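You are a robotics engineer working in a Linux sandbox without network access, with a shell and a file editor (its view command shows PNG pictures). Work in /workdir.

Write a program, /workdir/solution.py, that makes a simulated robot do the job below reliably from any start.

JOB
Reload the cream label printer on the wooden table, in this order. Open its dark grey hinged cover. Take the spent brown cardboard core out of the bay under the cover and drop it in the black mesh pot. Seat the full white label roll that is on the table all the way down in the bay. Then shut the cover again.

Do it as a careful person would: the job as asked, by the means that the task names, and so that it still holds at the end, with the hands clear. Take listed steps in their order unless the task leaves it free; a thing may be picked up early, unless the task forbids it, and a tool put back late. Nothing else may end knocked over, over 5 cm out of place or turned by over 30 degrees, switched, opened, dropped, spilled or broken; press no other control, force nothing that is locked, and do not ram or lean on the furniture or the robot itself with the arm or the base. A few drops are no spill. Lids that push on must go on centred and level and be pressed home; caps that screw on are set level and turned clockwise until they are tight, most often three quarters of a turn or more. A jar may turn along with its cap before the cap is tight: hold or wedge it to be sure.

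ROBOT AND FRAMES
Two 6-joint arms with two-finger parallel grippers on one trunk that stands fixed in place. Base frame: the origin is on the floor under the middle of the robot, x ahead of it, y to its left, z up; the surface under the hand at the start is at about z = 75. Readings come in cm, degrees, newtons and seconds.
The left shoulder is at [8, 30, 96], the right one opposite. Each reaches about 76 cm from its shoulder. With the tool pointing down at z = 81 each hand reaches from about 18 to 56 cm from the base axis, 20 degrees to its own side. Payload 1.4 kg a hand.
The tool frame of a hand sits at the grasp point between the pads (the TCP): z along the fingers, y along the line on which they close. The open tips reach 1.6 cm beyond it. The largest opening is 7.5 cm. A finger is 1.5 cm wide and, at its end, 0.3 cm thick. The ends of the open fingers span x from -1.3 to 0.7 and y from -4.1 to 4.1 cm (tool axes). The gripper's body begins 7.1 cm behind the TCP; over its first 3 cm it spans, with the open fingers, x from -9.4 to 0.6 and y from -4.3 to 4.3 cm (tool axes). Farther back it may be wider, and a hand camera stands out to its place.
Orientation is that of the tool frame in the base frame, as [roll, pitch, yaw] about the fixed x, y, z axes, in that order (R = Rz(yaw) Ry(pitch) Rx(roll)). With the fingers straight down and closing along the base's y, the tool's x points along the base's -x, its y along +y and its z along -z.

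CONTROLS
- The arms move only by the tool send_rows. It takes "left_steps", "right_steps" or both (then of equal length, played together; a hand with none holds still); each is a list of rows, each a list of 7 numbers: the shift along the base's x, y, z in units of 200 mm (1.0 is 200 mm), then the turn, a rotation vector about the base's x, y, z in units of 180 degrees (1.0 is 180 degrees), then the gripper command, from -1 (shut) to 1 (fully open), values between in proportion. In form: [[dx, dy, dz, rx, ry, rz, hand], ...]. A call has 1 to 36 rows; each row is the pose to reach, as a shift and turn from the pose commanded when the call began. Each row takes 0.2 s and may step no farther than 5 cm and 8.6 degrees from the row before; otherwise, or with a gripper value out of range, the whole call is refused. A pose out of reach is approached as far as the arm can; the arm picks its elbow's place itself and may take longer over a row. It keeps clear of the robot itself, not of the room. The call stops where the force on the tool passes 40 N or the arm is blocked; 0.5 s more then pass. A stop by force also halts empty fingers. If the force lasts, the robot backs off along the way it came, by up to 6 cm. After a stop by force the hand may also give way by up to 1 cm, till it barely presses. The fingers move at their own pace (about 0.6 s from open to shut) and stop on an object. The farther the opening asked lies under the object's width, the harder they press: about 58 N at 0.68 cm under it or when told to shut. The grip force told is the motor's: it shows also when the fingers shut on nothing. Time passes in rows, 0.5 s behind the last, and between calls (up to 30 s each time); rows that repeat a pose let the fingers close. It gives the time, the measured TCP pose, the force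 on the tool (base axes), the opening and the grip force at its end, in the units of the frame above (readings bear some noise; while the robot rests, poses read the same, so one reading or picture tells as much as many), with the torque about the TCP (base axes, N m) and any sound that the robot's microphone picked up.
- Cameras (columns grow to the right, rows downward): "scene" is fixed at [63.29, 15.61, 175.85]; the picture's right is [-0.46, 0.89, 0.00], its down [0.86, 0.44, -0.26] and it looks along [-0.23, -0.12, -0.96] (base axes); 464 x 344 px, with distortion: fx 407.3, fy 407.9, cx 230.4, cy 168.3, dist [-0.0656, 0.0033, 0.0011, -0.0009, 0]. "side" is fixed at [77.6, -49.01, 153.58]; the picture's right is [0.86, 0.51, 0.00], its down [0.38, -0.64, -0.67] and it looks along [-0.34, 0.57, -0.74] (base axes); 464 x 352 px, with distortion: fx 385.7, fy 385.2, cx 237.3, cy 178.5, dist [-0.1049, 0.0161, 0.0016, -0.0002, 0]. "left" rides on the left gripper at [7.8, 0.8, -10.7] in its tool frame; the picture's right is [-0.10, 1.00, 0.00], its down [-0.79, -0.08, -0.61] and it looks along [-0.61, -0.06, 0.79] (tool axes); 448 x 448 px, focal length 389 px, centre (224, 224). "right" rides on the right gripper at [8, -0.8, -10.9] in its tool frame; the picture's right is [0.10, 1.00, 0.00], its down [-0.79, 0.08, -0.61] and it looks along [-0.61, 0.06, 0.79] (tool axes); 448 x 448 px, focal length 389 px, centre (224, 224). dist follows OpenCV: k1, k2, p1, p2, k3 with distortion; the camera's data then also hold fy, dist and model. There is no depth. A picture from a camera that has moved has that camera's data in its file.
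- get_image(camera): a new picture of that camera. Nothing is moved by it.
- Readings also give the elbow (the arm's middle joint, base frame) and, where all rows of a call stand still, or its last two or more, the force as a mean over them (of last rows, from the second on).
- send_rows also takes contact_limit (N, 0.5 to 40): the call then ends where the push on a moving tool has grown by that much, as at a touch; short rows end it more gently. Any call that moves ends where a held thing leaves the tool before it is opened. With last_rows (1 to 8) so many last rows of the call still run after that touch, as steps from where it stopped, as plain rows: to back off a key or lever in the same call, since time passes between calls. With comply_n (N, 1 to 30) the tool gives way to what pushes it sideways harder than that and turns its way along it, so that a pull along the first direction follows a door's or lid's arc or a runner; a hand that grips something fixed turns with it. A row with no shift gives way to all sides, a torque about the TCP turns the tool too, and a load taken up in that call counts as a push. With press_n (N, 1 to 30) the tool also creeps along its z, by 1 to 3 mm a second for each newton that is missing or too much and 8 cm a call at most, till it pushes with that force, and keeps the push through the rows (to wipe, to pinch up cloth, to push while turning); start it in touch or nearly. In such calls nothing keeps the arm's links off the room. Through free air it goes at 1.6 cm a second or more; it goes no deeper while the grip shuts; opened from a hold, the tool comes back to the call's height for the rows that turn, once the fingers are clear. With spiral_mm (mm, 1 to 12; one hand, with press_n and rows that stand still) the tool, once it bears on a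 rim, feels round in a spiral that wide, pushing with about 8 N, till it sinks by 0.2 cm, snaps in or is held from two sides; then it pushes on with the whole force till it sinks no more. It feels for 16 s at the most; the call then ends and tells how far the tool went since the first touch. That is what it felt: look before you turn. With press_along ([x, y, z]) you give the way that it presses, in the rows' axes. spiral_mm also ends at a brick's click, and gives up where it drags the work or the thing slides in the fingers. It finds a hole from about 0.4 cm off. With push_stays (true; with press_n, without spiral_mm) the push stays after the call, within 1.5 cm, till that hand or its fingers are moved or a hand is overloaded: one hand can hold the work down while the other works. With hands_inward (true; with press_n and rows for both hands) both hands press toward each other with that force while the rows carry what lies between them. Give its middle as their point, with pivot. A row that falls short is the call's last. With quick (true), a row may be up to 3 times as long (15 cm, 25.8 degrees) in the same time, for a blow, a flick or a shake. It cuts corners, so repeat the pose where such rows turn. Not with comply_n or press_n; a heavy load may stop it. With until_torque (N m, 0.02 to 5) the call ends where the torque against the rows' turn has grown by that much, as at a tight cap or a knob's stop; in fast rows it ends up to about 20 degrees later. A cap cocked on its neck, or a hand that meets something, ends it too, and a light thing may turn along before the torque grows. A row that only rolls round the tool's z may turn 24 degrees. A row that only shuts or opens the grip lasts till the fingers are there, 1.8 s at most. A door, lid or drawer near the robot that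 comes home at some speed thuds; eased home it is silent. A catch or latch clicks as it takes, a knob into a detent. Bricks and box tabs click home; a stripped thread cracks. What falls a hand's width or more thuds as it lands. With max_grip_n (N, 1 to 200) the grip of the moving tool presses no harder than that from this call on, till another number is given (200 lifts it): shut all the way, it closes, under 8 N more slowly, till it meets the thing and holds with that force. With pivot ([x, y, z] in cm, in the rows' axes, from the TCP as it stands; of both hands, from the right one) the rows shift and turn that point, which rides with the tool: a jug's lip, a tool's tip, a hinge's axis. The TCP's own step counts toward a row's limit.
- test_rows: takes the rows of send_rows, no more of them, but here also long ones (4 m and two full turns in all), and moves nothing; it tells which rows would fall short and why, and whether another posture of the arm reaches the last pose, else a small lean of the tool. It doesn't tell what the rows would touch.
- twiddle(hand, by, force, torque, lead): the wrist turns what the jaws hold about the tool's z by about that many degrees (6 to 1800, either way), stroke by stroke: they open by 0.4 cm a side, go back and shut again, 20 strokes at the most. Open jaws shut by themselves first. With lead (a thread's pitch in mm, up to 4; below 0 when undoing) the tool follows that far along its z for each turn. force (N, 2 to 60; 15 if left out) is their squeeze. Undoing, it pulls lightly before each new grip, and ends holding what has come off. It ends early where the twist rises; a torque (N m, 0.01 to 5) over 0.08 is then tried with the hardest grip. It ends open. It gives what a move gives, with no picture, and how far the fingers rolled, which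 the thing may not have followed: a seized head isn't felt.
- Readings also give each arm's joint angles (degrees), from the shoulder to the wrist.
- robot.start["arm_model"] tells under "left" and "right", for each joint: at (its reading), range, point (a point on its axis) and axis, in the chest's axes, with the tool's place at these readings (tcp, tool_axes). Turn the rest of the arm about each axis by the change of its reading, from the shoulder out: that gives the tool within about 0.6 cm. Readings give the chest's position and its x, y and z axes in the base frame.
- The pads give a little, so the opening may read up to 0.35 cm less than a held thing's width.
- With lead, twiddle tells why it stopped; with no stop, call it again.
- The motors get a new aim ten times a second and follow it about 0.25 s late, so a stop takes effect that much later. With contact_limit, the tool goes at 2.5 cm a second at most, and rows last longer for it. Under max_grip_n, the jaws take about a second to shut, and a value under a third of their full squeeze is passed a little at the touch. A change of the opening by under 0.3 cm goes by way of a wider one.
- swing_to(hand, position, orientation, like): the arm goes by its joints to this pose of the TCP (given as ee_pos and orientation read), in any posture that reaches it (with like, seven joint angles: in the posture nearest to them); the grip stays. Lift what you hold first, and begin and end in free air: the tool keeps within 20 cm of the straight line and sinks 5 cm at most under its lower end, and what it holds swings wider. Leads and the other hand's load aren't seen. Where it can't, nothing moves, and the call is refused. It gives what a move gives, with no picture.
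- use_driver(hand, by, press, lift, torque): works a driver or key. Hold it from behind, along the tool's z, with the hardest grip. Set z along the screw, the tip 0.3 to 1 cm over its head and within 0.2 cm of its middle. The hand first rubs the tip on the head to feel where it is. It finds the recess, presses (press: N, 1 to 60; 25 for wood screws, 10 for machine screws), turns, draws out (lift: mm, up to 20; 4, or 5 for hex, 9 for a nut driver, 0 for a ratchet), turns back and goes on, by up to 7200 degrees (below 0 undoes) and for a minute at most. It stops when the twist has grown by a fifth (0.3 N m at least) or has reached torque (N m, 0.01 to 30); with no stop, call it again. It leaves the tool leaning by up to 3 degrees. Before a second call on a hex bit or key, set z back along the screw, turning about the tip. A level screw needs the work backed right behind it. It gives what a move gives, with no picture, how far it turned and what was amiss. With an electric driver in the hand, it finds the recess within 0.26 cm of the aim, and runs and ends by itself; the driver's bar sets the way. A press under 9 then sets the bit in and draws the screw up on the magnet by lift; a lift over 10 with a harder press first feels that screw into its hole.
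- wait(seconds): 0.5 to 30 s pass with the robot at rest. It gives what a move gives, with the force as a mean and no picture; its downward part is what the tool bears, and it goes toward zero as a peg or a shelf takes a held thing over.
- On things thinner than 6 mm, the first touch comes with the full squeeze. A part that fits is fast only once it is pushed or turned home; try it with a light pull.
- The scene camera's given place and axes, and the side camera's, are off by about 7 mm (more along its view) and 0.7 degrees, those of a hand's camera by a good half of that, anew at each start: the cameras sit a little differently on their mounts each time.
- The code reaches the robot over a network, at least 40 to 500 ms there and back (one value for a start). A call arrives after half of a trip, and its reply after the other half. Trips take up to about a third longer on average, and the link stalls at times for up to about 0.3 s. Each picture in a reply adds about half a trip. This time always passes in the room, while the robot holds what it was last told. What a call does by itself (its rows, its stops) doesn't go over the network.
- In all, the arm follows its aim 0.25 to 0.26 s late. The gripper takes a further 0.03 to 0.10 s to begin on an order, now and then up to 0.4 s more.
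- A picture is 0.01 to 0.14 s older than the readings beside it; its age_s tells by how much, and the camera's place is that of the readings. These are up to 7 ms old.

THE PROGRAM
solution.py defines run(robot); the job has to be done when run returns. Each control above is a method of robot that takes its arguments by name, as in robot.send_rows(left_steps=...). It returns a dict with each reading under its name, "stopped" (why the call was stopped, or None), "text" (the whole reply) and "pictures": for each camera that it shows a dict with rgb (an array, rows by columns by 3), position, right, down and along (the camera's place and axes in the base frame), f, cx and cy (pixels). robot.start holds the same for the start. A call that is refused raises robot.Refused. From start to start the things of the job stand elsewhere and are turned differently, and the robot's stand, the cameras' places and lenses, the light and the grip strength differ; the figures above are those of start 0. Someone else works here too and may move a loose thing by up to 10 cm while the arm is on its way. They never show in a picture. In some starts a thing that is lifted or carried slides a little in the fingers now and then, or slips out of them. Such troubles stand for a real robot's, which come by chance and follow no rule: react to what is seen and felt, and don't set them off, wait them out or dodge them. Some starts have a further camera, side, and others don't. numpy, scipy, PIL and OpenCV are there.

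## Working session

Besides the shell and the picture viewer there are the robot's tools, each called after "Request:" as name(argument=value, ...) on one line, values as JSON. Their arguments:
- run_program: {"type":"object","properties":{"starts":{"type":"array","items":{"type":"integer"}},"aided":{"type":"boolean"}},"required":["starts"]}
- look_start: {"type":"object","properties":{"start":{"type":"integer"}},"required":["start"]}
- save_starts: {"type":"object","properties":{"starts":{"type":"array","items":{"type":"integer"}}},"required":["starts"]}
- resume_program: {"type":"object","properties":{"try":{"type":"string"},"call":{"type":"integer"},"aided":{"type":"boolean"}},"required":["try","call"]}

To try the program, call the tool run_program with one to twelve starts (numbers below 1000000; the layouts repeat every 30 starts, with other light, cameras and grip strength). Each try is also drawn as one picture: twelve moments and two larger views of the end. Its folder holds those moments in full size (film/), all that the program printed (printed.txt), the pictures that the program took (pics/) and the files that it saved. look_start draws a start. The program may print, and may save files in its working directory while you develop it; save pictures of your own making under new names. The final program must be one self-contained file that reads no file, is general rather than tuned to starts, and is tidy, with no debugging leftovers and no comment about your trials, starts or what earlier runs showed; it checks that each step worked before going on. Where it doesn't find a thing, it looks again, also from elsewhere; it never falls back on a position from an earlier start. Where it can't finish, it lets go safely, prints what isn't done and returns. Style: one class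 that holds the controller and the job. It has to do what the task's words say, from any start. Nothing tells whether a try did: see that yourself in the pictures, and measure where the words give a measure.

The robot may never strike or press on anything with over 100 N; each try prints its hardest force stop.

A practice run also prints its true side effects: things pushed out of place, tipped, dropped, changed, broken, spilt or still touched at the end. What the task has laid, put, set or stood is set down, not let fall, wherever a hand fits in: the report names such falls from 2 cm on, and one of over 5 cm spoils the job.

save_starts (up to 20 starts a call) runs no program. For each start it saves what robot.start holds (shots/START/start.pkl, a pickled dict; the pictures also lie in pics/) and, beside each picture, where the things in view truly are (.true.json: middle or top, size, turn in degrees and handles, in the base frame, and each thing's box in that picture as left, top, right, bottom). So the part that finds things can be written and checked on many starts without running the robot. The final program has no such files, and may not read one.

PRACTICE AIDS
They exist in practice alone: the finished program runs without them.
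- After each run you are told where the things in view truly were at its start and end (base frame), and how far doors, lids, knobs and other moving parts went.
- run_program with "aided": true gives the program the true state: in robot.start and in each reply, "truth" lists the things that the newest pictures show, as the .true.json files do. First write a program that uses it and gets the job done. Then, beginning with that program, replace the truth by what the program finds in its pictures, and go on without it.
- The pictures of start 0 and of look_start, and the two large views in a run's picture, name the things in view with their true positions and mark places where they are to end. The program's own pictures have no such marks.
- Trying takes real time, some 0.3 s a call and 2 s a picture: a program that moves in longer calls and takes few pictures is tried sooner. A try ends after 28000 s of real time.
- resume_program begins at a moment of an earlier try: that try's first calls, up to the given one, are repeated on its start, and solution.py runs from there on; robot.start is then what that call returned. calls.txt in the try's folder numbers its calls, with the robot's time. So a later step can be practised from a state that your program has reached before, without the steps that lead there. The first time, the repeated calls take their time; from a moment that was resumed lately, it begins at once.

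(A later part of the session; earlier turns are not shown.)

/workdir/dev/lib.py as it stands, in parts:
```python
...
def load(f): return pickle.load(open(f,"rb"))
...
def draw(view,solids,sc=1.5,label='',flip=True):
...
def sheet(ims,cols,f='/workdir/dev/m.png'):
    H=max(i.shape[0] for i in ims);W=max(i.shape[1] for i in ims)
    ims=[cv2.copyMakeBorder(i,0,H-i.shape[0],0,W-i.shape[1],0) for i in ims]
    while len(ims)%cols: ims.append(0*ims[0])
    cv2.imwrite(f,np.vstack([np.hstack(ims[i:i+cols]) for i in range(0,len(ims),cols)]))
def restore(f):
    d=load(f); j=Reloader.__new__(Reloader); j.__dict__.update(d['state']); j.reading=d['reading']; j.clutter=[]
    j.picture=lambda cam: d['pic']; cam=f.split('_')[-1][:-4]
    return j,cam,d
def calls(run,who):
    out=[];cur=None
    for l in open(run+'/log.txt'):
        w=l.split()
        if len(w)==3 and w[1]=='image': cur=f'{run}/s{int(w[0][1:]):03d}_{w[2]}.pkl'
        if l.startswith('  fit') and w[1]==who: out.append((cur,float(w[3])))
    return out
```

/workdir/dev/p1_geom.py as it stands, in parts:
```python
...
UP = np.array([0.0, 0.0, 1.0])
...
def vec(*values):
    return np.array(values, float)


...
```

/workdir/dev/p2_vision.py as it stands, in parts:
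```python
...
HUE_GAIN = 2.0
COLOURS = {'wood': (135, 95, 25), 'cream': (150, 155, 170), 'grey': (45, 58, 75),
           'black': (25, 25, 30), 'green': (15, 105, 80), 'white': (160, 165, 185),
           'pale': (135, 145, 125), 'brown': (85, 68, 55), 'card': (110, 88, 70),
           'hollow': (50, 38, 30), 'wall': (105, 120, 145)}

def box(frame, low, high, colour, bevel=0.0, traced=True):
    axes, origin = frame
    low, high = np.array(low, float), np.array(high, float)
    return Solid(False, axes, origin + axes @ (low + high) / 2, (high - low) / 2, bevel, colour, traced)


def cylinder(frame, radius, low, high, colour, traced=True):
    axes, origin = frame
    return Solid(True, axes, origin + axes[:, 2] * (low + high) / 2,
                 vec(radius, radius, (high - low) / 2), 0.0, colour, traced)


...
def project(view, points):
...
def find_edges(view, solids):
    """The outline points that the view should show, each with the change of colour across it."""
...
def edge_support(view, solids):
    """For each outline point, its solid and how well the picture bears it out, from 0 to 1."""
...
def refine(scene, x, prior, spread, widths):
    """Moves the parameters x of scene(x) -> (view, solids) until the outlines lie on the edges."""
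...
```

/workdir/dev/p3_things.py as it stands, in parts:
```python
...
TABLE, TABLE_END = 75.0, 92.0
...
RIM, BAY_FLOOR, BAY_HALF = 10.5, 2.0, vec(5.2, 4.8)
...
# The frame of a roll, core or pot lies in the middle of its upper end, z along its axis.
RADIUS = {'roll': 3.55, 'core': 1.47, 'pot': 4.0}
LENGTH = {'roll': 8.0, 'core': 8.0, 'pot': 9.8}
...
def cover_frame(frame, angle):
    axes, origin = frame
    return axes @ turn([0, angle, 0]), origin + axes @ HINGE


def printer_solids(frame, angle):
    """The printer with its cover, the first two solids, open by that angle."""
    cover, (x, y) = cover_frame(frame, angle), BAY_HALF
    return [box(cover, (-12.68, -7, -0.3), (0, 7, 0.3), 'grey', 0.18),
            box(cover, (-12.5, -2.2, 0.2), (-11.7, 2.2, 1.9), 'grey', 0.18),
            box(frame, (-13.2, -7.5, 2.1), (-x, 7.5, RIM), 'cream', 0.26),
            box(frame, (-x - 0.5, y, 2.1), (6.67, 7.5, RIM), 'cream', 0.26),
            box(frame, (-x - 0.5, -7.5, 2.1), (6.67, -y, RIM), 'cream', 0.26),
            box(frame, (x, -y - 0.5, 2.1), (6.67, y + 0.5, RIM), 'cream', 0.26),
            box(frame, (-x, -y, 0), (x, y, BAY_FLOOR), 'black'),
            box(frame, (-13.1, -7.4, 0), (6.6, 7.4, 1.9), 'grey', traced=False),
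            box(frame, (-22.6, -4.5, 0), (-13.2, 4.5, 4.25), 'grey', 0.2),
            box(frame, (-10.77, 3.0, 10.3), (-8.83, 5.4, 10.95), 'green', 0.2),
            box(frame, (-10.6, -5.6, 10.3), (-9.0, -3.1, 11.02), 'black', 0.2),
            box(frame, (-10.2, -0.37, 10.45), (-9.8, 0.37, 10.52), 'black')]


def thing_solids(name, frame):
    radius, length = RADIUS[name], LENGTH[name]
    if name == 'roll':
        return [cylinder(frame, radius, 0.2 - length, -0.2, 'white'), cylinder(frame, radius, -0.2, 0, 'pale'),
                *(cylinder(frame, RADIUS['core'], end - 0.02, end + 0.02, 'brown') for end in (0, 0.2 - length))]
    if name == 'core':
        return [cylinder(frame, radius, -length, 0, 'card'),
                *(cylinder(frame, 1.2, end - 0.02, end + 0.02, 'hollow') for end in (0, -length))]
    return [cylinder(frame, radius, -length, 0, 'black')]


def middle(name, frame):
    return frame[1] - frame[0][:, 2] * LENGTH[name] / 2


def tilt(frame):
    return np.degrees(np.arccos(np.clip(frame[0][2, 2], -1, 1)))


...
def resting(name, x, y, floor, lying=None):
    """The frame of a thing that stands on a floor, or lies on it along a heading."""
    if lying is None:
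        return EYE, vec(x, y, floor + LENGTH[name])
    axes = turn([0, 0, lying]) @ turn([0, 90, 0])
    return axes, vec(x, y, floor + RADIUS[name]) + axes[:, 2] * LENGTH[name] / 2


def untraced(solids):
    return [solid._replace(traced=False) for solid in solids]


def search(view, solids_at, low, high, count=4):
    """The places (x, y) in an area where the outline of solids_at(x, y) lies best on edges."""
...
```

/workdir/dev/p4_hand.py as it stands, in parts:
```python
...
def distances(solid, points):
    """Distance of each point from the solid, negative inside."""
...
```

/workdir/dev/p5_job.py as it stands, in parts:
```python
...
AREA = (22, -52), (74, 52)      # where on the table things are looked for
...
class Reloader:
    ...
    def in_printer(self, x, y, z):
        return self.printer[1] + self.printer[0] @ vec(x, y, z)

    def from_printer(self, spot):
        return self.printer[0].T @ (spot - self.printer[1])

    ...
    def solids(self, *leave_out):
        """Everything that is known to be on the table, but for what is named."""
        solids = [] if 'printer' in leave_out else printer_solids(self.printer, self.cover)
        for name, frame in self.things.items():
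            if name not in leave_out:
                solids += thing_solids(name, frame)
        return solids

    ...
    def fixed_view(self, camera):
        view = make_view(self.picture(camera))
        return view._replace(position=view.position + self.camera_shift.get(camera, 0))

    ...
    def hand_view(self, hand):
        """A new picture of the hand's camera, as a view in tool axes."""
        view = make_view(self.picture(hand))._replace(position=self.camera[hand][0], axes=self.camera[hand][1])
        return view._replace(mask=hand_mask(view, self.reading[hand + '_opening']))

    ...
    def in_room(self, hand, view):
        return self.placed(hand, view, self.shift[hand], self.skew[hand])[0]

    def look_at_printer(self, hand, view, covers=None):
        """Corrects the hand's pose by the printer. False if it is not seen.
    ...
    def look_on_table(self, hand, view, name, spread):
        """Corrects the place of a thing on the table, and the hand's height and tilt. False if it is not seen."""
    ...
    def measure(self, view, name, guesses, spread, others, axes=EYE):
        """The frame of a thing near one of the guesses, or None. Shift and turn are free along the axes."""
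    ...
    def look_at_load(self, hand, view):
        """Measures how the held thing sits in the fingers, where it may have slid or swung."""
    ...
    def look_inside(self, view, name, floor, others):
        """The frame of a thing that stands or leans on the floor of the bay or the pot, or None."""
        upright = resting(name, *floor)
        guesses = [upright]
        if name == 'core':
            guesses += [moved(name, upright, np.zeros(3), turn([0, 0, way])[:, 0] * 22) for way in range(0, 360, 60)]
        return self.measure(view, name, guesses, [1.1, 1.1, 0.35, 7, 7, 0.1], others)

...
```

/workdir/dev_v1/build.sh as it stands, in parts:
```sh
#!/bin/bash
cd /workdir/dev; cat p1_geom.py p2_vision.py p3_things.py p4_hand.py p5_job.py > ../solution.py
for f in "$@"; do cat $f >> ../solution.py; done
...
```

View /workdir/dev/m.png

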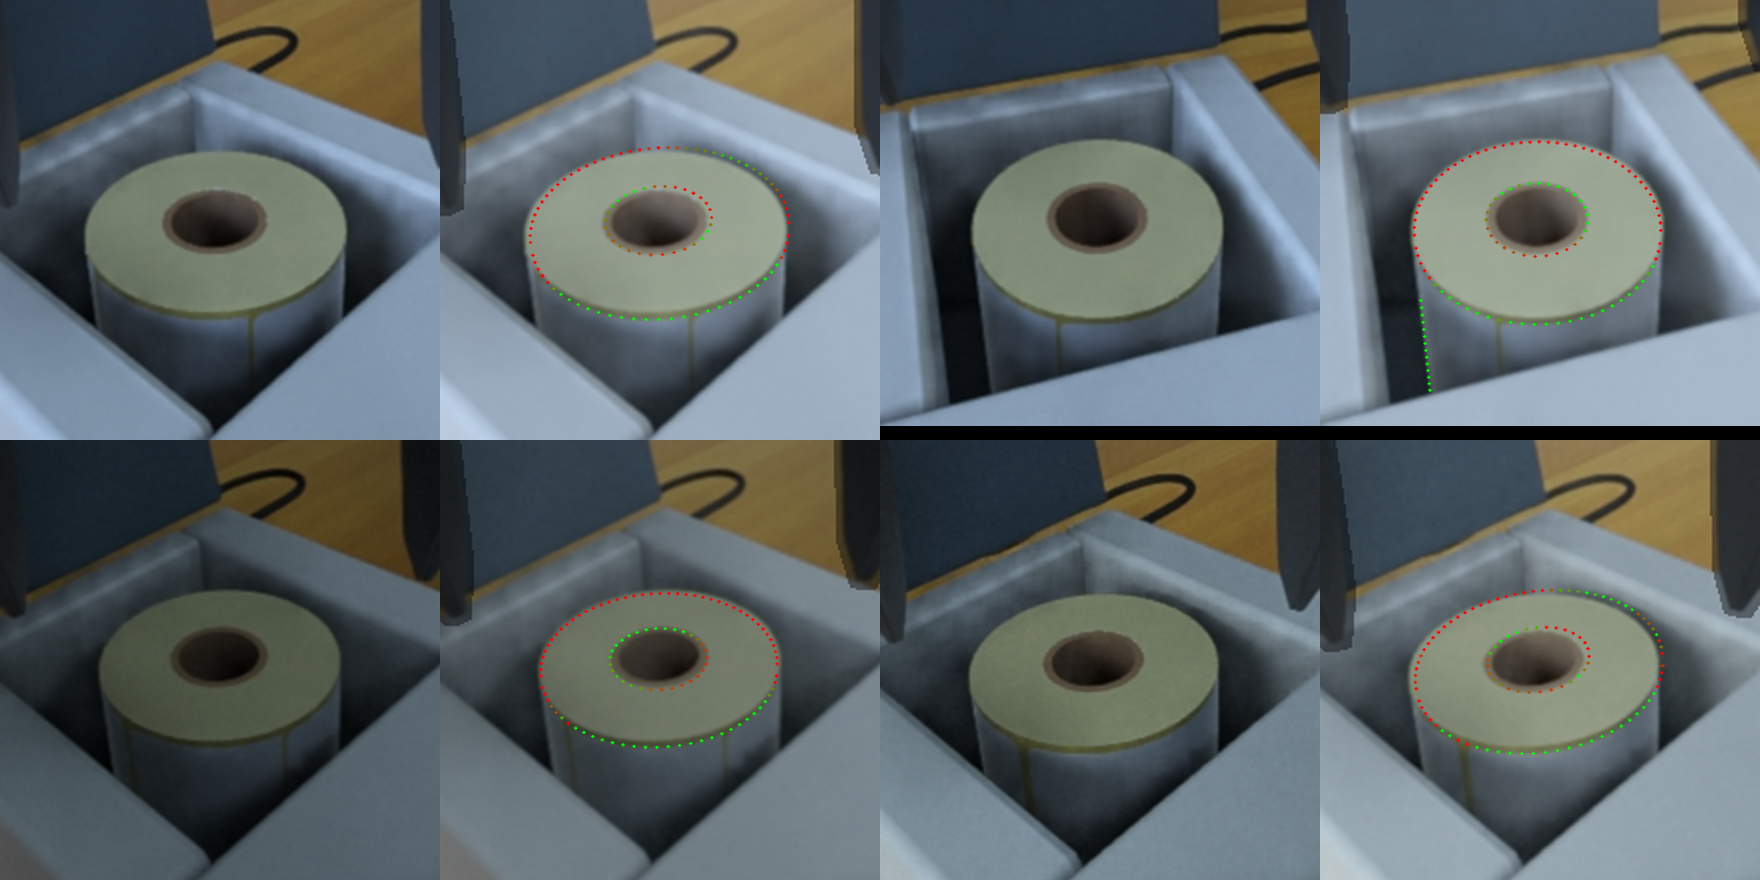

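```bash
cd /workdir/dev; cat t8.py; python3 - <<'E'
exec(open('lib.py').read())
d=load('/workdir/runs/011_start10/'+sorted(f for f in os.listdir('/workdir/runs/011_start10') if f.endswith('pkl'))[10]) if 0 else None
print(sorted(os.listdir('/workdir/runs/011_start10'))[-45:])
print(os.listdir('/workdir/shots/0'), os.listdir('/workdir/shots/0/pics'))
print(open('/workdir/shots/0/pics/000_scene.true.json').read()[:2500])
E
```

```text
exec(open('lib.py').read())
import copy
rows={}
for run in sorted(glob.glob('../runs/01[01]_*'))[::2]+['../runs/011_start9']:
    for f,old in calls(run,'look_at_thing'):
        j,cam,d=restore(f)
        name='roll' if cam=='left' else 'core' if 'core' in j.things else 'pot'
        v=j.hand_view(cam)
        if name=='core': j.look_at_printer(cam,v)
        r=[old]
        for g,off in ((0,0),(2,0),(3,0),(0,5),(2,5),(3,5)):
            HUE_GAIN=g; k=copy.copy(j); k.things=dict(j.things); k.shift=dict(j.shift); k.skew=dict(j.skew)
            a,t=k.things[name]; k.things[name]=a,t+j.pose(cam)[1][:,1]*(1,1,0)*(off if name!='core' else off*.65)
            _f=fit; got=[]
            def spy(*a): got.append(_f(*a)); return got[-1]
            fit=spy; k.look_at_thing(cam,v,name,*((.5,.3) if name=='core' else (.4,1))); fit=_f
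            r.append(got[0][1])
        rows.setdefault(name,[]).append(r)
for n,r in rows.items():
    r=np.array(r); print(n,len(r)); print(' min',r.min(0),'\n med',np.median(r,0),'\n max',r.max(0))
['f037_look_at_load.jpg', 'f038_look_at_printer.jpg', 'f039_look_at_load.jpg', 'f040_look_at_printer.jpg', 'f041_look_at_printer.jpg', 'f042_look_at_printer.jpg', 'film', 'film.png', 'log.txt', 'pics', 'printed.txt', 's003_right.pkl', 's004_scene.pkl', 's005_side.pkl', 's006_scene.pkl', 's007_scene.pkl', 's009_left.pkl', 's012_left.pkl', 's015_left.pkl', 's024_left.pkl', 's035_left.pkl', 's038_right.pkl', 's041_right.pkl', 's044_right.pkl', 's049_right.pkl', 's058_right.pkl', 's060_right.pkl', 's064_right.pkl', 's067_right.pkl', 's069_right.pkl', 's072_right.pkl', 's074_scene.pkl', 's077_left.pkl', 's080_left.pkl', 's084_left.pkl', 's088_left.pkl', 's090_left.pkl', 's094_left.pkl', 's096_left.pkl', 's100_left.pkl', 's106_left.pkl', 's112_left.pkl', 's120_left.pkl', 's132_left.pkl', 'solution.py']
['start.pkl', 'pics'] ['000_scene.png', '000_left.json', '000_left.png', '000_side.true.json', '000_scene.json', '000_scene.true.json', '000_right.true.json', '000_right.png', '000_left.true.json', '000_side.json', '000_right.json', '000_side.png']
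{"time_s": 0.0, "things": [{"name": "label printer lid", "centre": [53.1, 3.0, 85.9], "handles": [[47.6, 3.0, 87.2]], "moves": "turns", "axis": [0.0, 1.0, 0.0], "pivot": [59.7, 3.0, 85.9], "now": -0.0, "shut_open": [0.0, 105.0], "box": [158, 177, 241, 255]}, {"name": "pen pot", "centre": [41.7, -26.8, 79.9], "size": [8.0, 8.0, 9.8], "yaw": 41.0, "tilt": 0, "foot_top_z": [75.0, 84.8], "box": [101, 102, 140, 146]}, {"name": "label roll", "centre": [58.2, 28.6, 79.0], "size": [7.3, 7.1, 8.0], "yaw": -86.0, "tilt": 0, "foot_top_z": [75.0, 83.0], "box": [272, 271, 310, 307]}, {"name": "packing tape roll", "centre": [49.9, 41.1, 81.0], "size": [12.0, 12.0, 4.8], "yaw": -89.0, "tilt": 90, "foot_top_z": [75.0, 87.0], "box": [328, 264, 387, 303]}, {"name": "print button", "centre": [43.4, 7.2, 85.6], "moves": "slides", "axis": [0.0, 0.0, -1.0], "now": -0.0, "shut_open": [0.0, 0.3], "box": [230, 178, 243, 190]}, {"name": "printer power switch", "centre": [43.4, -1.4, 85.6], "moves": "turns", "axis": [1.0, 0.0, 0.0], "pivot": [43.4, -1.3, 85.4], "now": 12.0, "shut_open": [-12.0, 12.0], "box": [197, 163, 210, 173]}, {"name": "label printer", "centre": [45.2, 3.0, 80.2], "size": [15.0, 29.5, 10.5], "yaw": -90.0, "tilt": 0, "foot_top_z": [75.0, 85.5], "box": [157, 132, 261, 260]}, {"name": "label printer cord", "centre": [68.3, -9.9, 78.5], "corners": [[76.5, -5.1, 77.7], [60.0, -2.5, 78.0], [66.1, -16.7, 80.3], [70.0, -17.2, 79.5]], "top_z": 80.3, "box": [92, 226, 170, 292]}, {"name": "flat adapter box lid", "centre": [83.7, 31.6, 79.8], "handles": [[83.9, 36.7, 79.8]], "moves": "turns", "axis": [1.0, -0.04, 0.0], "pivot": [83.5, 25.7, 79.8], "now": -0.0, "shut_open": [0.0, 170.0]}]}
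```

```bash
cd /workdir/dev; cat > reg.py <<'E'
exec(open('lib.py').read())
import copy
from multiprocessing import Pool
_f=fit; got=[]
def fit(*a): got.append(_f(*a)); return got[-1]
ps0=printer_solids; ts0=thing_solids; C0=dict(COLOURS)
def variant(k):
    global printer_solids, thing_solids
    COLOURS.update(C0); printer_solids=ps0; thing_solids=ts0
    if k>=1:
        COLOURS.update(cream=(132,148,175),pale=(138,148,124),shade=(72,84,100),white=(150,160,185))
        def thing_solids(name,frame):
            if name!='roll': return ts0(name,frame)
            r,L=RADIUS[name],LENGTH[name]
            return [cylinder(frame,r,.3-L,-.3,'white'),cylinder(frame,r,-.3,-.1,'pale'),cylinder(frame,1.42,-L,0,'card'),*(cylinder(frame,1.2,e-.02,e+.02,'hollow') for e in (0,-L))]
    if k>=2:
        def printer_solids(frame,angle):
            x,y=BAY_HALF
            return ps0(frame,angle)+[box(frame,lo+(BAY_FLOOR,),hi+(RIM-.6,),'shade',traced=False) for lo,hi in (((-x-.1,-y),(-x+.02,y)),((x-.02,-y),(x+.1,y)),((-x,-y-.1),(x,-y+.02)),((-x,y-.02),(x,y+.1)))]
def one(a):
    f,who=a; r=[]
    for k in (0,1,2):
        variant(k); j,cam,d=restore(f); v=j.hand_view(cam); got.clear(); name=who
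        if who=='look_at_printer': j.look_at_printer(cam,v)
        elif who=='look_at_load': name+=j.held[cam][0]; j.look_at_load(cam,v)
        elif who=='look_in_bay':
            j.look_at_printer(cam,v,[j.cover]); got.clear(); n='roll' if cam=='left' else 'core'; name+=n
            fr=j.look_inside(j.in_room(cam,v),n,j.in_printer(0,0,BAY_FLOOR),j.solids())
            if fr is not None and n=='roll' and k: print(k,f[-24:],j.from_printer(fr[1]),round(tilt(fr),1),[t['centre'] for t in d['truth'] if t['name']=='label roll'],round(got[0][1],2))
        else:
            n='roll' if cam=='left' else 'core' if 'core' in j.things else 'pot'; name='thing'+n
            if n=='core': j.look_at_printer(cam,v); got.clear(); j.measure(j.in_room(cam,v),n,[j.things[n]],[.4,.4,.2,2,2,.1],j.solids(n))
            else: j.look_on_table(cam,v,n,.6)
        r.append(got[0][1])
    return name,r
if __name__=='__main__':
    jobs=[]
    for run in ['../runs/011_start9','../runs/011_start15','../runs/010_start2','../runs/011_start7','../runs/011_start13']:
        for who in ('look_at_printer','look_at_thing','look_at_load'):
            jobs+=[(f,who) for f in sorted({f for f,s in calls(run,who) if s>.5})[::2]]
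    for run in glob.glob('../runs/012_*'):
        jobs+=[(f,'look_in_bay') for f in sorted({f for f,s in calls(run,'look_in_bay')})[:3]]
    rows={}
    for n,r in Pool(2).map(one,jobs): rows.setdefault(n,[]).append(r)
    for n,r in rows.items():
        r=np.array(r); print(n,len(r),' min',r.min(0),'med',np.median(r,0))
E
time OMP_NUM_THREADS=1 python3 reg.py
```

```text
1 012_start9/s105_left.pkl [-0.41  0.06 10.41] 1.0 [[48.1, 2.8, 81.0]] 0.96
2 012_start9/s105_left.pkl [-0.48  0.13 10.49] 0.3 [[48.1, 2.8, 81.0]] 0.96
1 012_start9/s107_left.pkl [-0.55 -0.14 10.52] 0.8 [[48.1, 2.8, 81.0]] 0.92
2 012_start9/s107_left.pkl [-0.63 -0.11 10.6 ] 0.1 [[48.1, 2.8, 81.0]] 0.95
1 12_start17/s118_left.pkl [-0.22 -0.02 10.42] 1.1 [[53.4, 7.7, 81.0]] 0.95
2 12_start17/s118_left.pkl [-0.33  0.07 10.52] 0.3 [[53.4, 7.7, 81.0]] 0.94
1 12_start17/s120_left.pkl [-0.39 -0.22 10.53] 0.5 [[53.4, 7.7, 81.0]] 0.93
2 12_start17/s120_left.pkl [-0.47 -0.2  10.6 ] 0.1 [[53.4, 7.7, 81.0]] 0.94
1 12_start12/s110_left.pkl [-0.16 -0.26 10.39] 1.3 [[53.4, -2.6, 81.0]] 0.96
2 12_start12/s110_left.pkl [-0.27 -0.16 10.51] 0.5 [[53.4, -2.6, 81.0]] 0.95
1 12_start12/s112_left.pkl [-0.27 -0.45 10.46] 0.8 [[53.4, -2.6, 81.0]] 0.94
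2 12_start12/s112_left.pkl [-0.4  -0.41 10.58] 0.2 [[53.4, -2.6, 81.0]] 0.96
look_at_printer 32  min [0.74 0.75 0.82] med [0.94 0.94 0.95]
thingcore 5  min [0.9  0.91 0.96] med [0.92 0.92 0.98]
thingpot 6  min [0.84 0.84 0.84] med [0.9 0.9 0.9]
thingroll 9  min [0.76 0.8  0.8 ] med [0.91 0.96 0.96]
look_at_loadcore 3  min [0.92 0.92 0.92] med [0.97 0.97 0.97]
look_at_loadroll 7  min [0.75 0.75 0.81] med [0.82 0.83 0.84]
look_in_baycore 3  min [0.87 0.88 0.99] med [0.88 0.89 0.99]
look_in_bayroll 6  min [0.4  0.92 0.94] med [0.47 0.95 0.95]
real	0m49.741s
user	1m22.094s
sys	0m2.588s
```

```bash
cd /workdir/dev; cat > t10.py <<'E'
exec(open('reg.py').read().split('def one')[0])
variant(2); ims=[]
for run in glob.glob('../runs/012_*'):
  for f in sorted({f for f,s in calls(run,'look_in_bay') if 'left' in f})[:2]:
    j,cam,d=restore(f); v=j.hand_view(cam); j.look_at_printer(cam,v,[j.cover]); v=j.in_room(cam,v); oth=untraced(j.solids())
    def so(x):
        fr=resting('roll',*j.in_printer(x[0],x[1],BAY_FLOOR))
        return [cylinder(fr,x[2],-7.7,x[4]-x[5],'white'),cylinder(fr,x[3],x[4]-x[5],x[4],'pale'),cylinder(fr,x[6],-8,0,'card'),cylinder(fr,x[7],-.02,.02,'hollow')]+oth
    x,seen=fit(lambda x:(v,so(x)),[0,0,3.55,3.6,-.1,.2,1.42,1.2],[.5,.5,.1,.1,.1,.05,.1,.1])
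    t=[t['centre'] for t in d['truth'] if t['name']=='label roll'][0]; p=[t['pivot'] for t in d['truth'] if t['name']=='label printer lid'][0]
    print(f[-24:],x,round(seen,2),'true',np.array(t[:2])-p[:2]+(6.5,0))
    c=project(v,j.in_printer(0,0,10)).astype(int); im=draw(v,so(x),3,flip=False); ims.append(im[max(0,3*c[1]-260):3*c[1]+260,max(0,3*c[0]-280):3*c[0]+280][::-1,::-1])
sheet(ims[:3],3)
E
python3 t10.py
```

```text
012_start9/s105_left.pkl [-0.27 -0.07  3.55  3.6   0.14  0.17  1.42  1.2 ] 0.96 true [-0.1 -0.2]
012_start9/s107_left.pkl [-0.33 -0.17  3.55  3.6   0.18  0.17  1.42  1.2 ] 0.95 true [-0.1 -0.2]
12_start17/s118_left.pkl [-0.07 -0.15  3.55  3.6   0.14  0.17  1.42  1.2 ] 0.95 true [ 0.2 -0.3]
12_start17/s120_left.pkl [-0.13 -0.26  3.55  3.6   0.16  0.17  1.42  1.2 ] 0.96 true [ 0.2 -0.3]
12_start12/s110_left.pkl [-0.05 -0.38  3.55  3.6   0.15  0.17  1.42  1.2 ] 0.97 true [ 0.2 -0.6]
12_start12/s112_left.pkl [-0.08 -0.49  3.55  3.6   0.15  0.17  1.42  1.2 ] 0.97 true [ 0.2 -0.6]
```

View /workdir/dev/m.png

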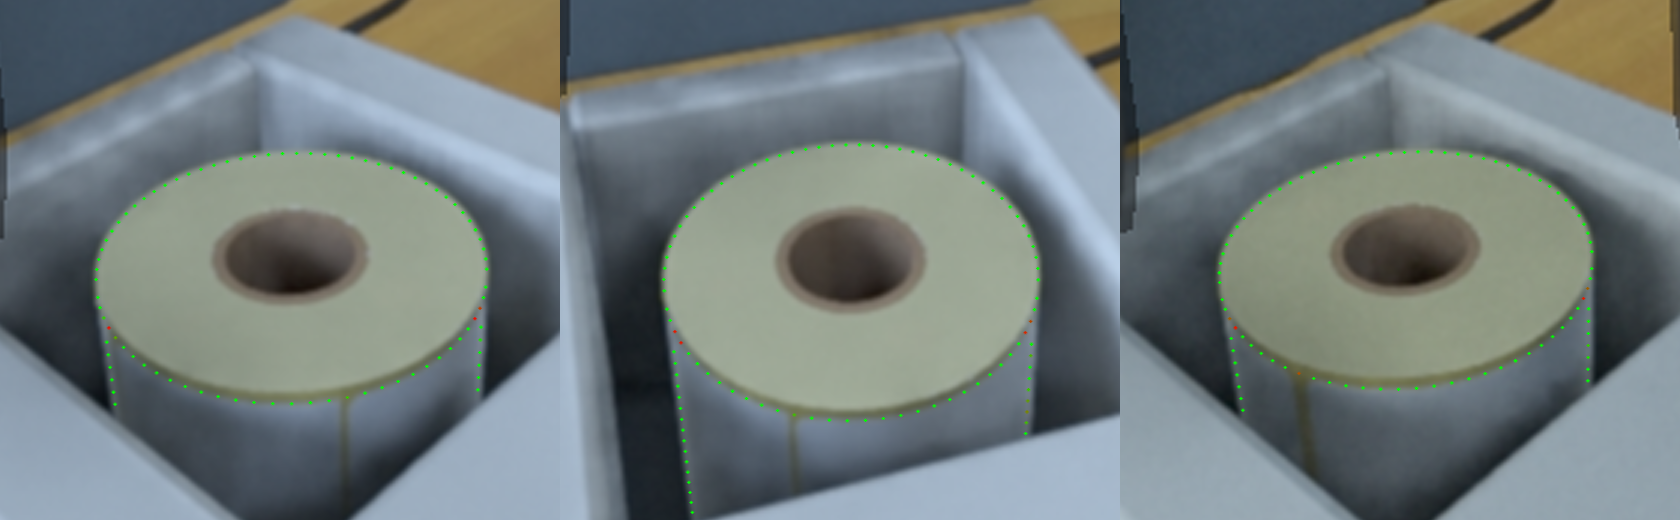

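```bash
cd /workdir/dev; cat > t10.py <<'E'
exec(open('reg.py').read().split('def one')[0])
variant(2); ims=[]; V=[]
for run in glob.glob('../runs/012_*'):
  for f in sorted({f for f,s in calls(run,'look_in_bay') if 'left' in f})[:2]:
    j,cam,d=restore(f); v=j.hand_view(cam); j.look_at_printer(cam,v,[j.cover]); v=j.in_room(cam,v); oth=untraced(j.solids())
    t=[t['centre'] for t in d['truth'] if t['name']=='label roll'][0]; p=[t['pivot'] for t in d['truth'] if t['name']=='label printer lid'][0]
    V.append((j,v,oth,np.array(t[:2])-p[:2]+(6.5,0)))
for r,dz,rr in [(3.55,0,1.42),(3.6,0,1.42),(3.65,0,1.42),(3.7,0,1.42),(3.65,.05,1.42),(3.65,.1,1.42),(3.65,0,1.47),(3.65,.05,1.47),(3.65,.05,1.5),(3.65,.1,1.5)]:
  R=[]
  for j,v,oth,tr in V:
    def so(x):
        fr=resting('roll',*j.in_printer(x[0],x[1],BAY_FLOOR+x[2]))
        return [cylinder(fr,r,-7.8,-.2-dz,'white'),cylinder(fr,r,-.2-dz,-dz,'pale'),cylinder(fr,rr,-8,0.01,'card'),cylinder(fr,rr-.25,-.02,.03,'hollow')]+oth
    x=refine(lambda x:(v,so(x)),[0,0,0],np.zeros(3),np.array([1,1,1.]),(5,3,2,1.5,1.5)); o,s=edge_support(v,so(x))
    R.append([*(x-(*tr,0)),*[s[o==k].mean() if (o==k).any() else 0 for k in range(4)]])
  print(r,dz,rr,np.mean(R,0),np.std(R,0)[:3])
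E
python3 t10.py
```

```text
3.55 0 1.42 [-0.58  0.28  0.51  1.    0.98  0.78  0.85] [0.09 0.15 0.03]
3.6 0 1.42 [-0.37  0.17  0.32  1.    0.98  0.76  0.84] [0.06 0.1  0.02]
3.65 0 1.42 [-0.16  0.06  0.12  1.    0.98  0.76  0.83] [0.04 0.06 0.01]
3.7 0 1.42 [ 0.04 -0.05 -0.08  1.    0.99  0.77  0.82] [0.04 0.04 0.02]
3.65 0.05 1.42 [-0.17  0.06  0.16  1.    0.98  0.76  0.86] [0.04 0.06 0.01]
3.65 0.1 1.42 [-0.17  0.06  0.2   1.    0.98  0.76  0.89] [0.04 0.06 0.01]
3.65 0 1.47 [-0.15  0.05  0.11  1.    0.98  0.78  0.86] [0.04 0.05 0.01]
3.65 0.05 1.47 [-0.15  0.05  0.14  1.    0.98  0.77  0.9 ] [0.04 0.05 0.01]
3.65 0.05 1.5 [-0.14  0.04  0.14  1.    0.98  0.78  0.92] [0.04 0.05 0.01]
3.65 0.1 1.5 [-0.14  0.04  0.17  1.    0.98  0.75  0.93] [0.04 0.05 0.01]
```

```bash
cd /workdir/dev; python3 - <<'E'
import re
s=open('p2_vision.py').read()
a=s.index("COLOURS = {"); b=s.index("def box(")
s=s[:a]+"""COLOURS = {'wood': (135, 95, 25), 'cream': (132, 148, 175), 'shade': (72, 84, 100), 'grey': (45, 58, 75),
           'black': (25, 25, 30), 'green': (15, 105, 80), 'white': (150, 160, 185), 'pale': (138, 148, 124),
           'card': (110, 88, 70), 'hollow': (50, 38, 30), 'wall': (105, 120, 145)}


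"""+s[b:]
open('p2_vision.py','w').write(s)
s=open('p3_things.py').read()
s=s.replace("'roll': 3.55","'roll': 3.65")
s=s.replace("""    cover, (x, y) = cover_frame(frame, angle), BAY_HALF
""","""    cover, (x, y) = cover_frame(frame, angle), BAY_HALF
    lining = [box(frame, (*low, BAY_FLOOR), (*high, RIM - 0.6), 'shade', traced=False) for low, high in (
        ((-x - 0.1, -y), (0.02 - x, y)), ((x - 0.02, -y), (x + 0.1, y)),
        ((-x, -y - 0.1), (x, 0.02 - y)), ((-x, y - 0.02), (x, y + 0.1)))]
""")
s=s.replace("(-9.8, 0.37, 10.52), 'black')]","(-9.8, 0.37, 10.52), 'black')] + lining")
a=s.index("def thing_solids"); b=s.index("def middle")
s=s[:a]+'''def thing_solids(name, frame):
    radius, length = RADIUS[name], LENGTH[name]
    if name == 'pot':
        return [cylinder(frame, radius, -length, 0, 'black')]
    core = [cylinder(frame, RADIUS['core'], -length, 0, 'card'),
            *(cylinder(frame, 1.2, end - 0.02, end + 0.02, 'hollow') for end in (0, -length))]
    if name == 'core':
        return core
    return [cylinder(frame, radius, 0.25 - length, -0.25, 'white'), cylinder(frame, radius, -0.25, -0.05, 'pale'),
            cylinder(frame, radius, 0.05 - length, 0.25 - length, 'pale')] + core


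'''+s[b:]
open('p3_things.py','w').write(s)
E
cat > t11.py <<'E'
exec(open('lib.py').read())
ims=[]
for run in sorted(glob.glob('../runs/012_*')):
    f=calls(run,'look_in_pot')[0][0]; g=[a for a,b in calls(run,'look_on_table') if 'right' in a][0]
    for f in (f,g):
        j,cam,d=restore(f); v=j.hand_view(cam); j.look_on_table(cam,v,'pot',1.2); v=j.in_room(cam,v)
        c=project(v,j.things['pot'][1]).astype(int); raw=cv2.resize(d['pic']['rgb'][...,::-1],None,fx=2,fy=2)
        ims.append(raw[max(0,2*c[1]-330):2*c[1]+230,max(0,2*c[0]-280):2*c[0]+280][::-1,::-1])
sheet(ims[::2]+ims[1::2],3)
E
python3 t11.py
```

```text
(no output)
```

View /workdir/dev/m.png

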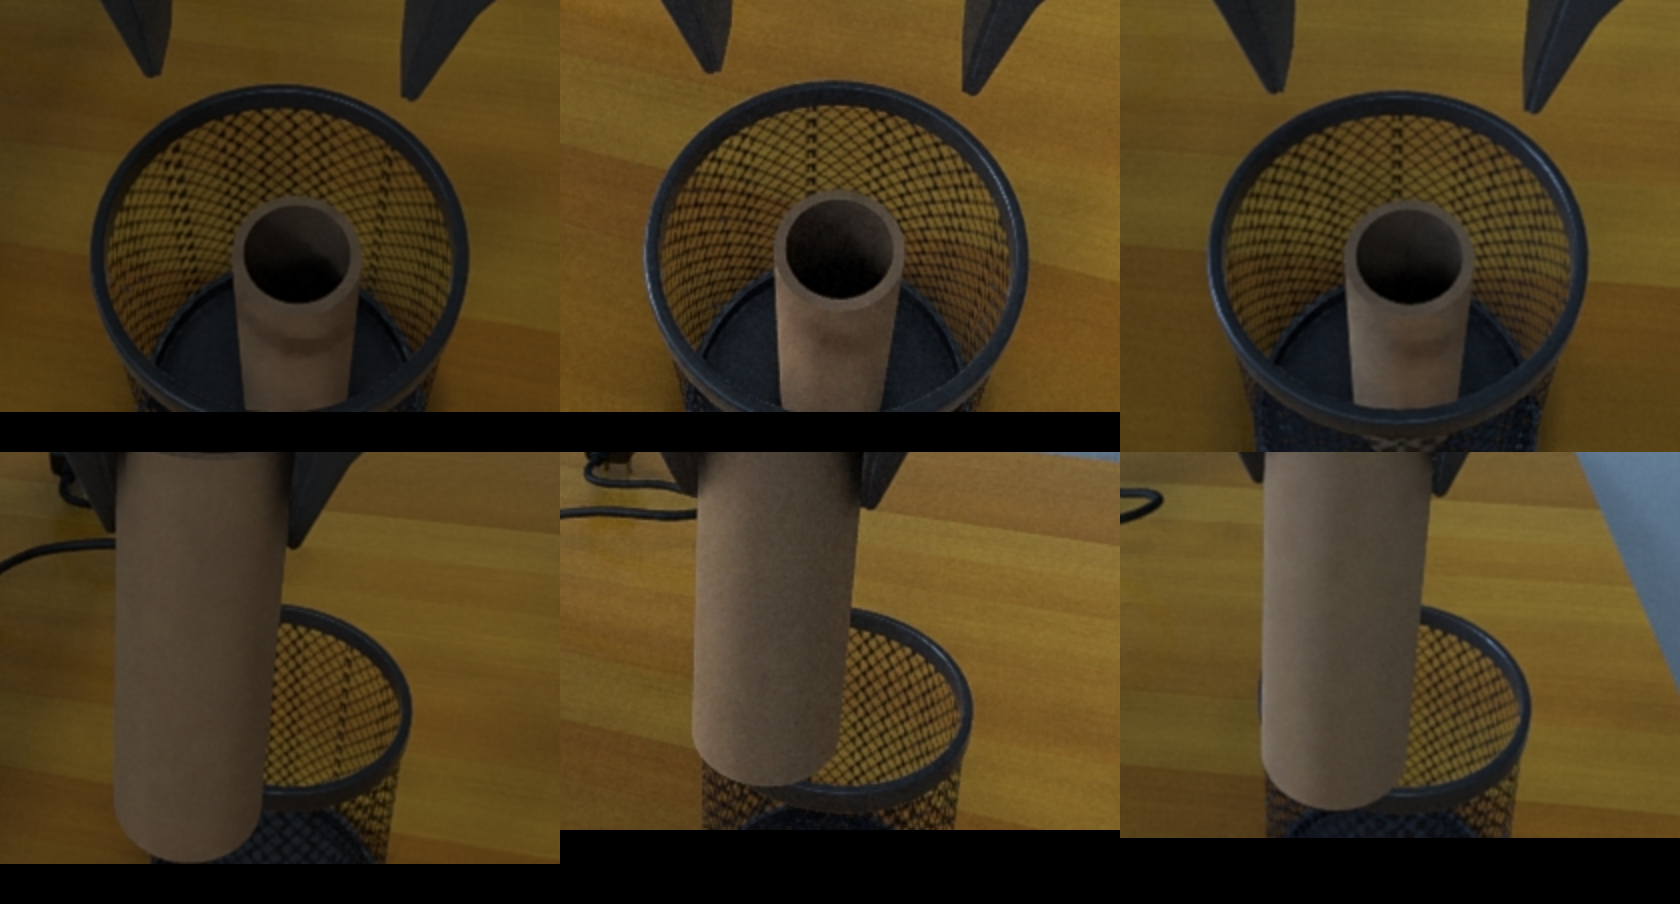

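```bash
cd /workdir/dev; cat > t12.py <<'E'
exec(open('lib.py').read())
from multiprocessing import Pool
def cands(view,name,others):
    out=[]
    for lying in [None] if name == 'pot' else [None, *range(0, 180, 20)]:
        for sc, spot in search(view, lambda x, y: thing_solids(name, resting(name, x, y, TABLE, lying)), *AREA, count=4 if lying is None else 2):
            frame=lambda x: resting(name, *x[:2], TABLE, None if lying is None else lying + x[2])
            if min(distances(solid, vec(*spot, TABLE + 1)) for solid in others) > RADIUS[name] - 1:
                scene=lambda x: (view._replace(position=view.position + x[3] * UP), thing_solids(name, frame(x)) + others)
                x, seen = fit(scene, (*spot, 0, 0), (0.6, 0.6, 8, 0.4))
                v,so=scene(x); n=len(find_edges(v,so).owner)
                wide=v._replace(lens=(v.lens[0],v.lens[1],1000,1000,v.lens[4]),mask=np.ones((2000,2000),np.float32))
                full=len(find_edges(wide,thing_solids(name,frame(x))).owner)
                out.append((seen,n/max(full,1),sc,x[0],x[1],-1 if lying is None else lying,n))
    return out
def one(a):
    f,name=a
    j,cam,d=restore(f); v=j.fixed_view(cam); t0=time.time()
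    tr={'roll':'label roll','core':'spent label core','pot':'pen pot'}[name]
    T=[t['centre'] for t in d['truth'] if t['name']==tr]
    c=cands(v,name,untraced(j.solids(name)))
    return f,name,T,c,time.time()-t0
if __name__=='__main__':
    jobs=[]
    for run in ['012_start9','012_start17','012_start12']:
        fs=sorted(glob.glob(f'../runs/{run}/s*_scene.pkl')); gs=sorted(glob.glob(f'../runs/{run}/s*_side.pkl'))
        jobs+=[(fs[1],'pot'),(fs[2],'roll'),(fs[3],'roll'),(fs[3],'core')]+([(gs[1],'roll'),(gs[1],'core'),(gs[1],'pot')] if len(gs)>1 else [])
    for f,name,T,c,t in Pool(2).map(one,jobs):
        print(f[8:],name,T,round(t,1),len(c))
        for r in sorted(c,reverse=True)[:3]: print('    ',np.array(r))
E
time OMP_NUM_THREADS=1 python3 t12.py
```

```text
012_start9/s035_scene.pkl pot [[45.2, -31.3, 79.9]] 0.8 3
     [  1.     1.     0.67  45.8  -29.49  -1.    64.  ]
     [  1.     1.     0.38  45.58 -29.37  -1.    64.  ]
     [ 0.49  1.    0.31 72.69 -6.29 -1.   56.  ]
012_start9/s068_scene.pkl roll [[46.9, 17.5, 79.0]] 8.2 12
     [ 0.96  0.99  0.61 47.38 19.4  -1.   67.  ]
     [ 0.7   0.89  0.36 47.6  19.43 60.   62.  ]
     [ 0.67  0.9   0.32 47.61 19.55 40.   62.  ]
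012_start9/s111_scene.pkl roll [[48.1, 2.8, 81.0]] 6.4 2
     [  0.5    0.6    0.25  73.25  34.06 140.    35.  ]
     [  0.47   0.2    0.26  69.71 -46.02  -1.    13.  ]
012_start9/s111_scene.pkl core [[45.4, -31.6, 79.4]] 4.0 12
     [  0.58   0.59   0.24  69.29 -44.35 160.    20.  ]
     [ 0.52  1.    0.3  44.03 46.2  -1.   31.  ]
     [  0.51   1.     0.3   44.49  42.05 100.    32.  ]
012_start9/s112_side.pkl roll [[48.1, 2.8, 81.0]] 6.8 11
     [  0.63   1.     0.3   31.21  30.05 120.    87.  ]
     [ 0.6   0.31  0.29 57.57 20.55 20.   35.  ]
     [ 0.6   0.3   0.3  57.62 21.18 40.   33.  ]
012_start9/s112_side.pkl core [[45.4, -31.6, 79.4]] 3.0 16
     [  0.62   0.41   0.26  47.39 -18.14 100.    16.  ]
     [  0.4    0.28   0.3   47.36 -22.81  80.    10.  ]
     [  0.34   0.46   0.23  48.48 -18.76  -1.    18.  ]
012_start9/s112_side.pkl pot [[45.2, -31.3, 79.9]] 0.7 4
     [  0.98   0.93   0.33  44.71 -31.1   -1.    52.  ]
     [  0.98   0.95   0.58  45.24 -29.78  -1.    56.  ]
     [  0.95   0.92   0.28  45.83 -28.36  -1.    54.  ]
012_start17/s039_scene.pkl pot [[49.1, -22.7, 79.9]] 0.5 3
     [  0.98   1.     0.36  49.92 -22.14  -1.    56.  ]
     [  0.98   1.     0.72  50.35 -22.53  -1.    56.  ]
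     [  0.49   1.     0.35  46.43 -18.68  -1.    57.  ]
012_start17/s079_scene.pkl roll [[42.0, 27.2, 79.0]] 8.2 16
     [ 0.98  1.    0.69 43.04 27.27 -1.   68.  ]
     [  0.61   1.     0.32  22.01 -41.46   0.    63.  ]
     [  0.53   1.     0.26  53.15  47.98 140.    65.  ]
012_start17/s124_scene.pkl roll [[53.4, 7.7, 81.0]] 7.2 8
     [  0.62   1.     0.33  22.01 -41.45   0.    63.  ]
     [ 0.6   0.71  0.26 75.87 50.58 60.   41.  ]
     [  0.56   0.69   0.22  76.99  49.14 160.    42.  ]
012_start17/s124_scene.pkl core [[49.2, -22.9, 79.4]] 4.8 13
     [ 0.87  1.    0.53 50.51 47.38 80.   35.  ]
     [  0.85   1.     0.41  50.58  47.43 100.    35.  ]
     [ 0.83  1.    0.28 50.56 47.52 60.   34.  ]
012_start17/s125_side.pkl roll [[53.4, 7.7, 81.0]] 7.3 9
     [  0.57   1.     0.35  30.92 -34.04  80.    63.  ]
     [  0.56   1.     0.33  30.81 -34.52 100.    47.  ]
     [  0.49   0.45   0.36  55.65 -42.24 100.    30.  ]
012_start17/s125_side.pkl core [[49.2, -22.9, 79.4]] 4.6 20
     [  0.7    1.     0.3   26.75 -22.55  80.    30.  ]
     [  0.68   1.     0.31  51.49  50.51 120.    26.  ]
     [  0.66   1.     0.36  52.15  48.68 120.    26.  ]
012_start17/s125_side.pkl pot [[48.9, -22.9, 79.9]] 0.8 3
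     [  0.99   1.     0.64  49.89 -22.62  -1.    64.  ]
     [  0.98   1.     0.36  50.34 -22.65  -1.    64.  ]
     [ 0.54  1.    0.25 70.53 -9.55 -1.   65.  ]
012_start12/s037_scene.pkl pot [[51.5, -26.1, 79.9]] 0.6 2
     [  0.96   1.     0.42  50.71 -25.88  -1.    64.  ]
     [  0.96   1.     0.74  50.83 -26.16  -1.    64.  ]
012_start12/s072_scene.pkl roll [[53.1, 14.5, 79.0]] 8.9 14
     [ 0.98  1.    0.67 52.65 14.61 -1.   61.  ]
     [ 0.67  0.63  0.3  74.82 40.34 60.   44.  ]
     [ 0.66  0.63  0.35 74.42 40.27 80.   45.  ]
012_start12/s116_scene.pkl roll [[53.4, -2.6, 81.0]] 7.7 6
     [ 0.69  0.63  0.28 74.81 40.31 60.   44.  ]
     [ 0.68  0.59  0.28 75.52 39.12 20.   42.  ]
     [ 0.62  0.63  0.34 74.42 40.27 80.   45.  ]
012_start12/s116_scene.pkl core [[51.7, -26.5, 79.4]] 4.6 13
     [  0.57   0.89   0.24  74.8   37.6  160.    34.  ]
     [ 0.52  1.    0.26 48.51 38.99 60.   40.  ]
     [ 0.51  1.    0.24 48.96 38.64 80.   40.  ]
012_start12/s117_side.pkl roll [[53.4, -2.6, 81.0]] 8.7 19
     [ 0.93  0.38  0.43 77.02 12.76  0.   29.  ]
     [ 0.87  0.38  0.35 77.07 13.01 20.   29.  ]
     [ 0.72  0.39  0.41 31.28 35.1  80.   40.  ]
012_start12/s117_side.pkl core [[51.7, -26.5, 79.4]] 3.0 18
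     [  0.89   0.59   0.21  76.9    7.59 160.    26.  ]
     [ 0.85  0.61  0.36 76.97  7.86  0.   27.  ]
     [  0.36   0.54   0.21  55.41 -36.82  -1.    19.  ]
012_start12/s117_side.pkl pot [[51.5, -26.1, 79.9]] 0.6 4
     [  0.98   0.67   0.52  50.7  -26.25  -1.    40.  ]
     [  0.79   0.49   0.33  52.18 -21.43  -1.    30.  ]
     [  0.71   0.41   0.21  52.93 -19.24  -1.    26.  ]
real	0m50.996s
user	1m36.724s
sys	0m0.443s
```

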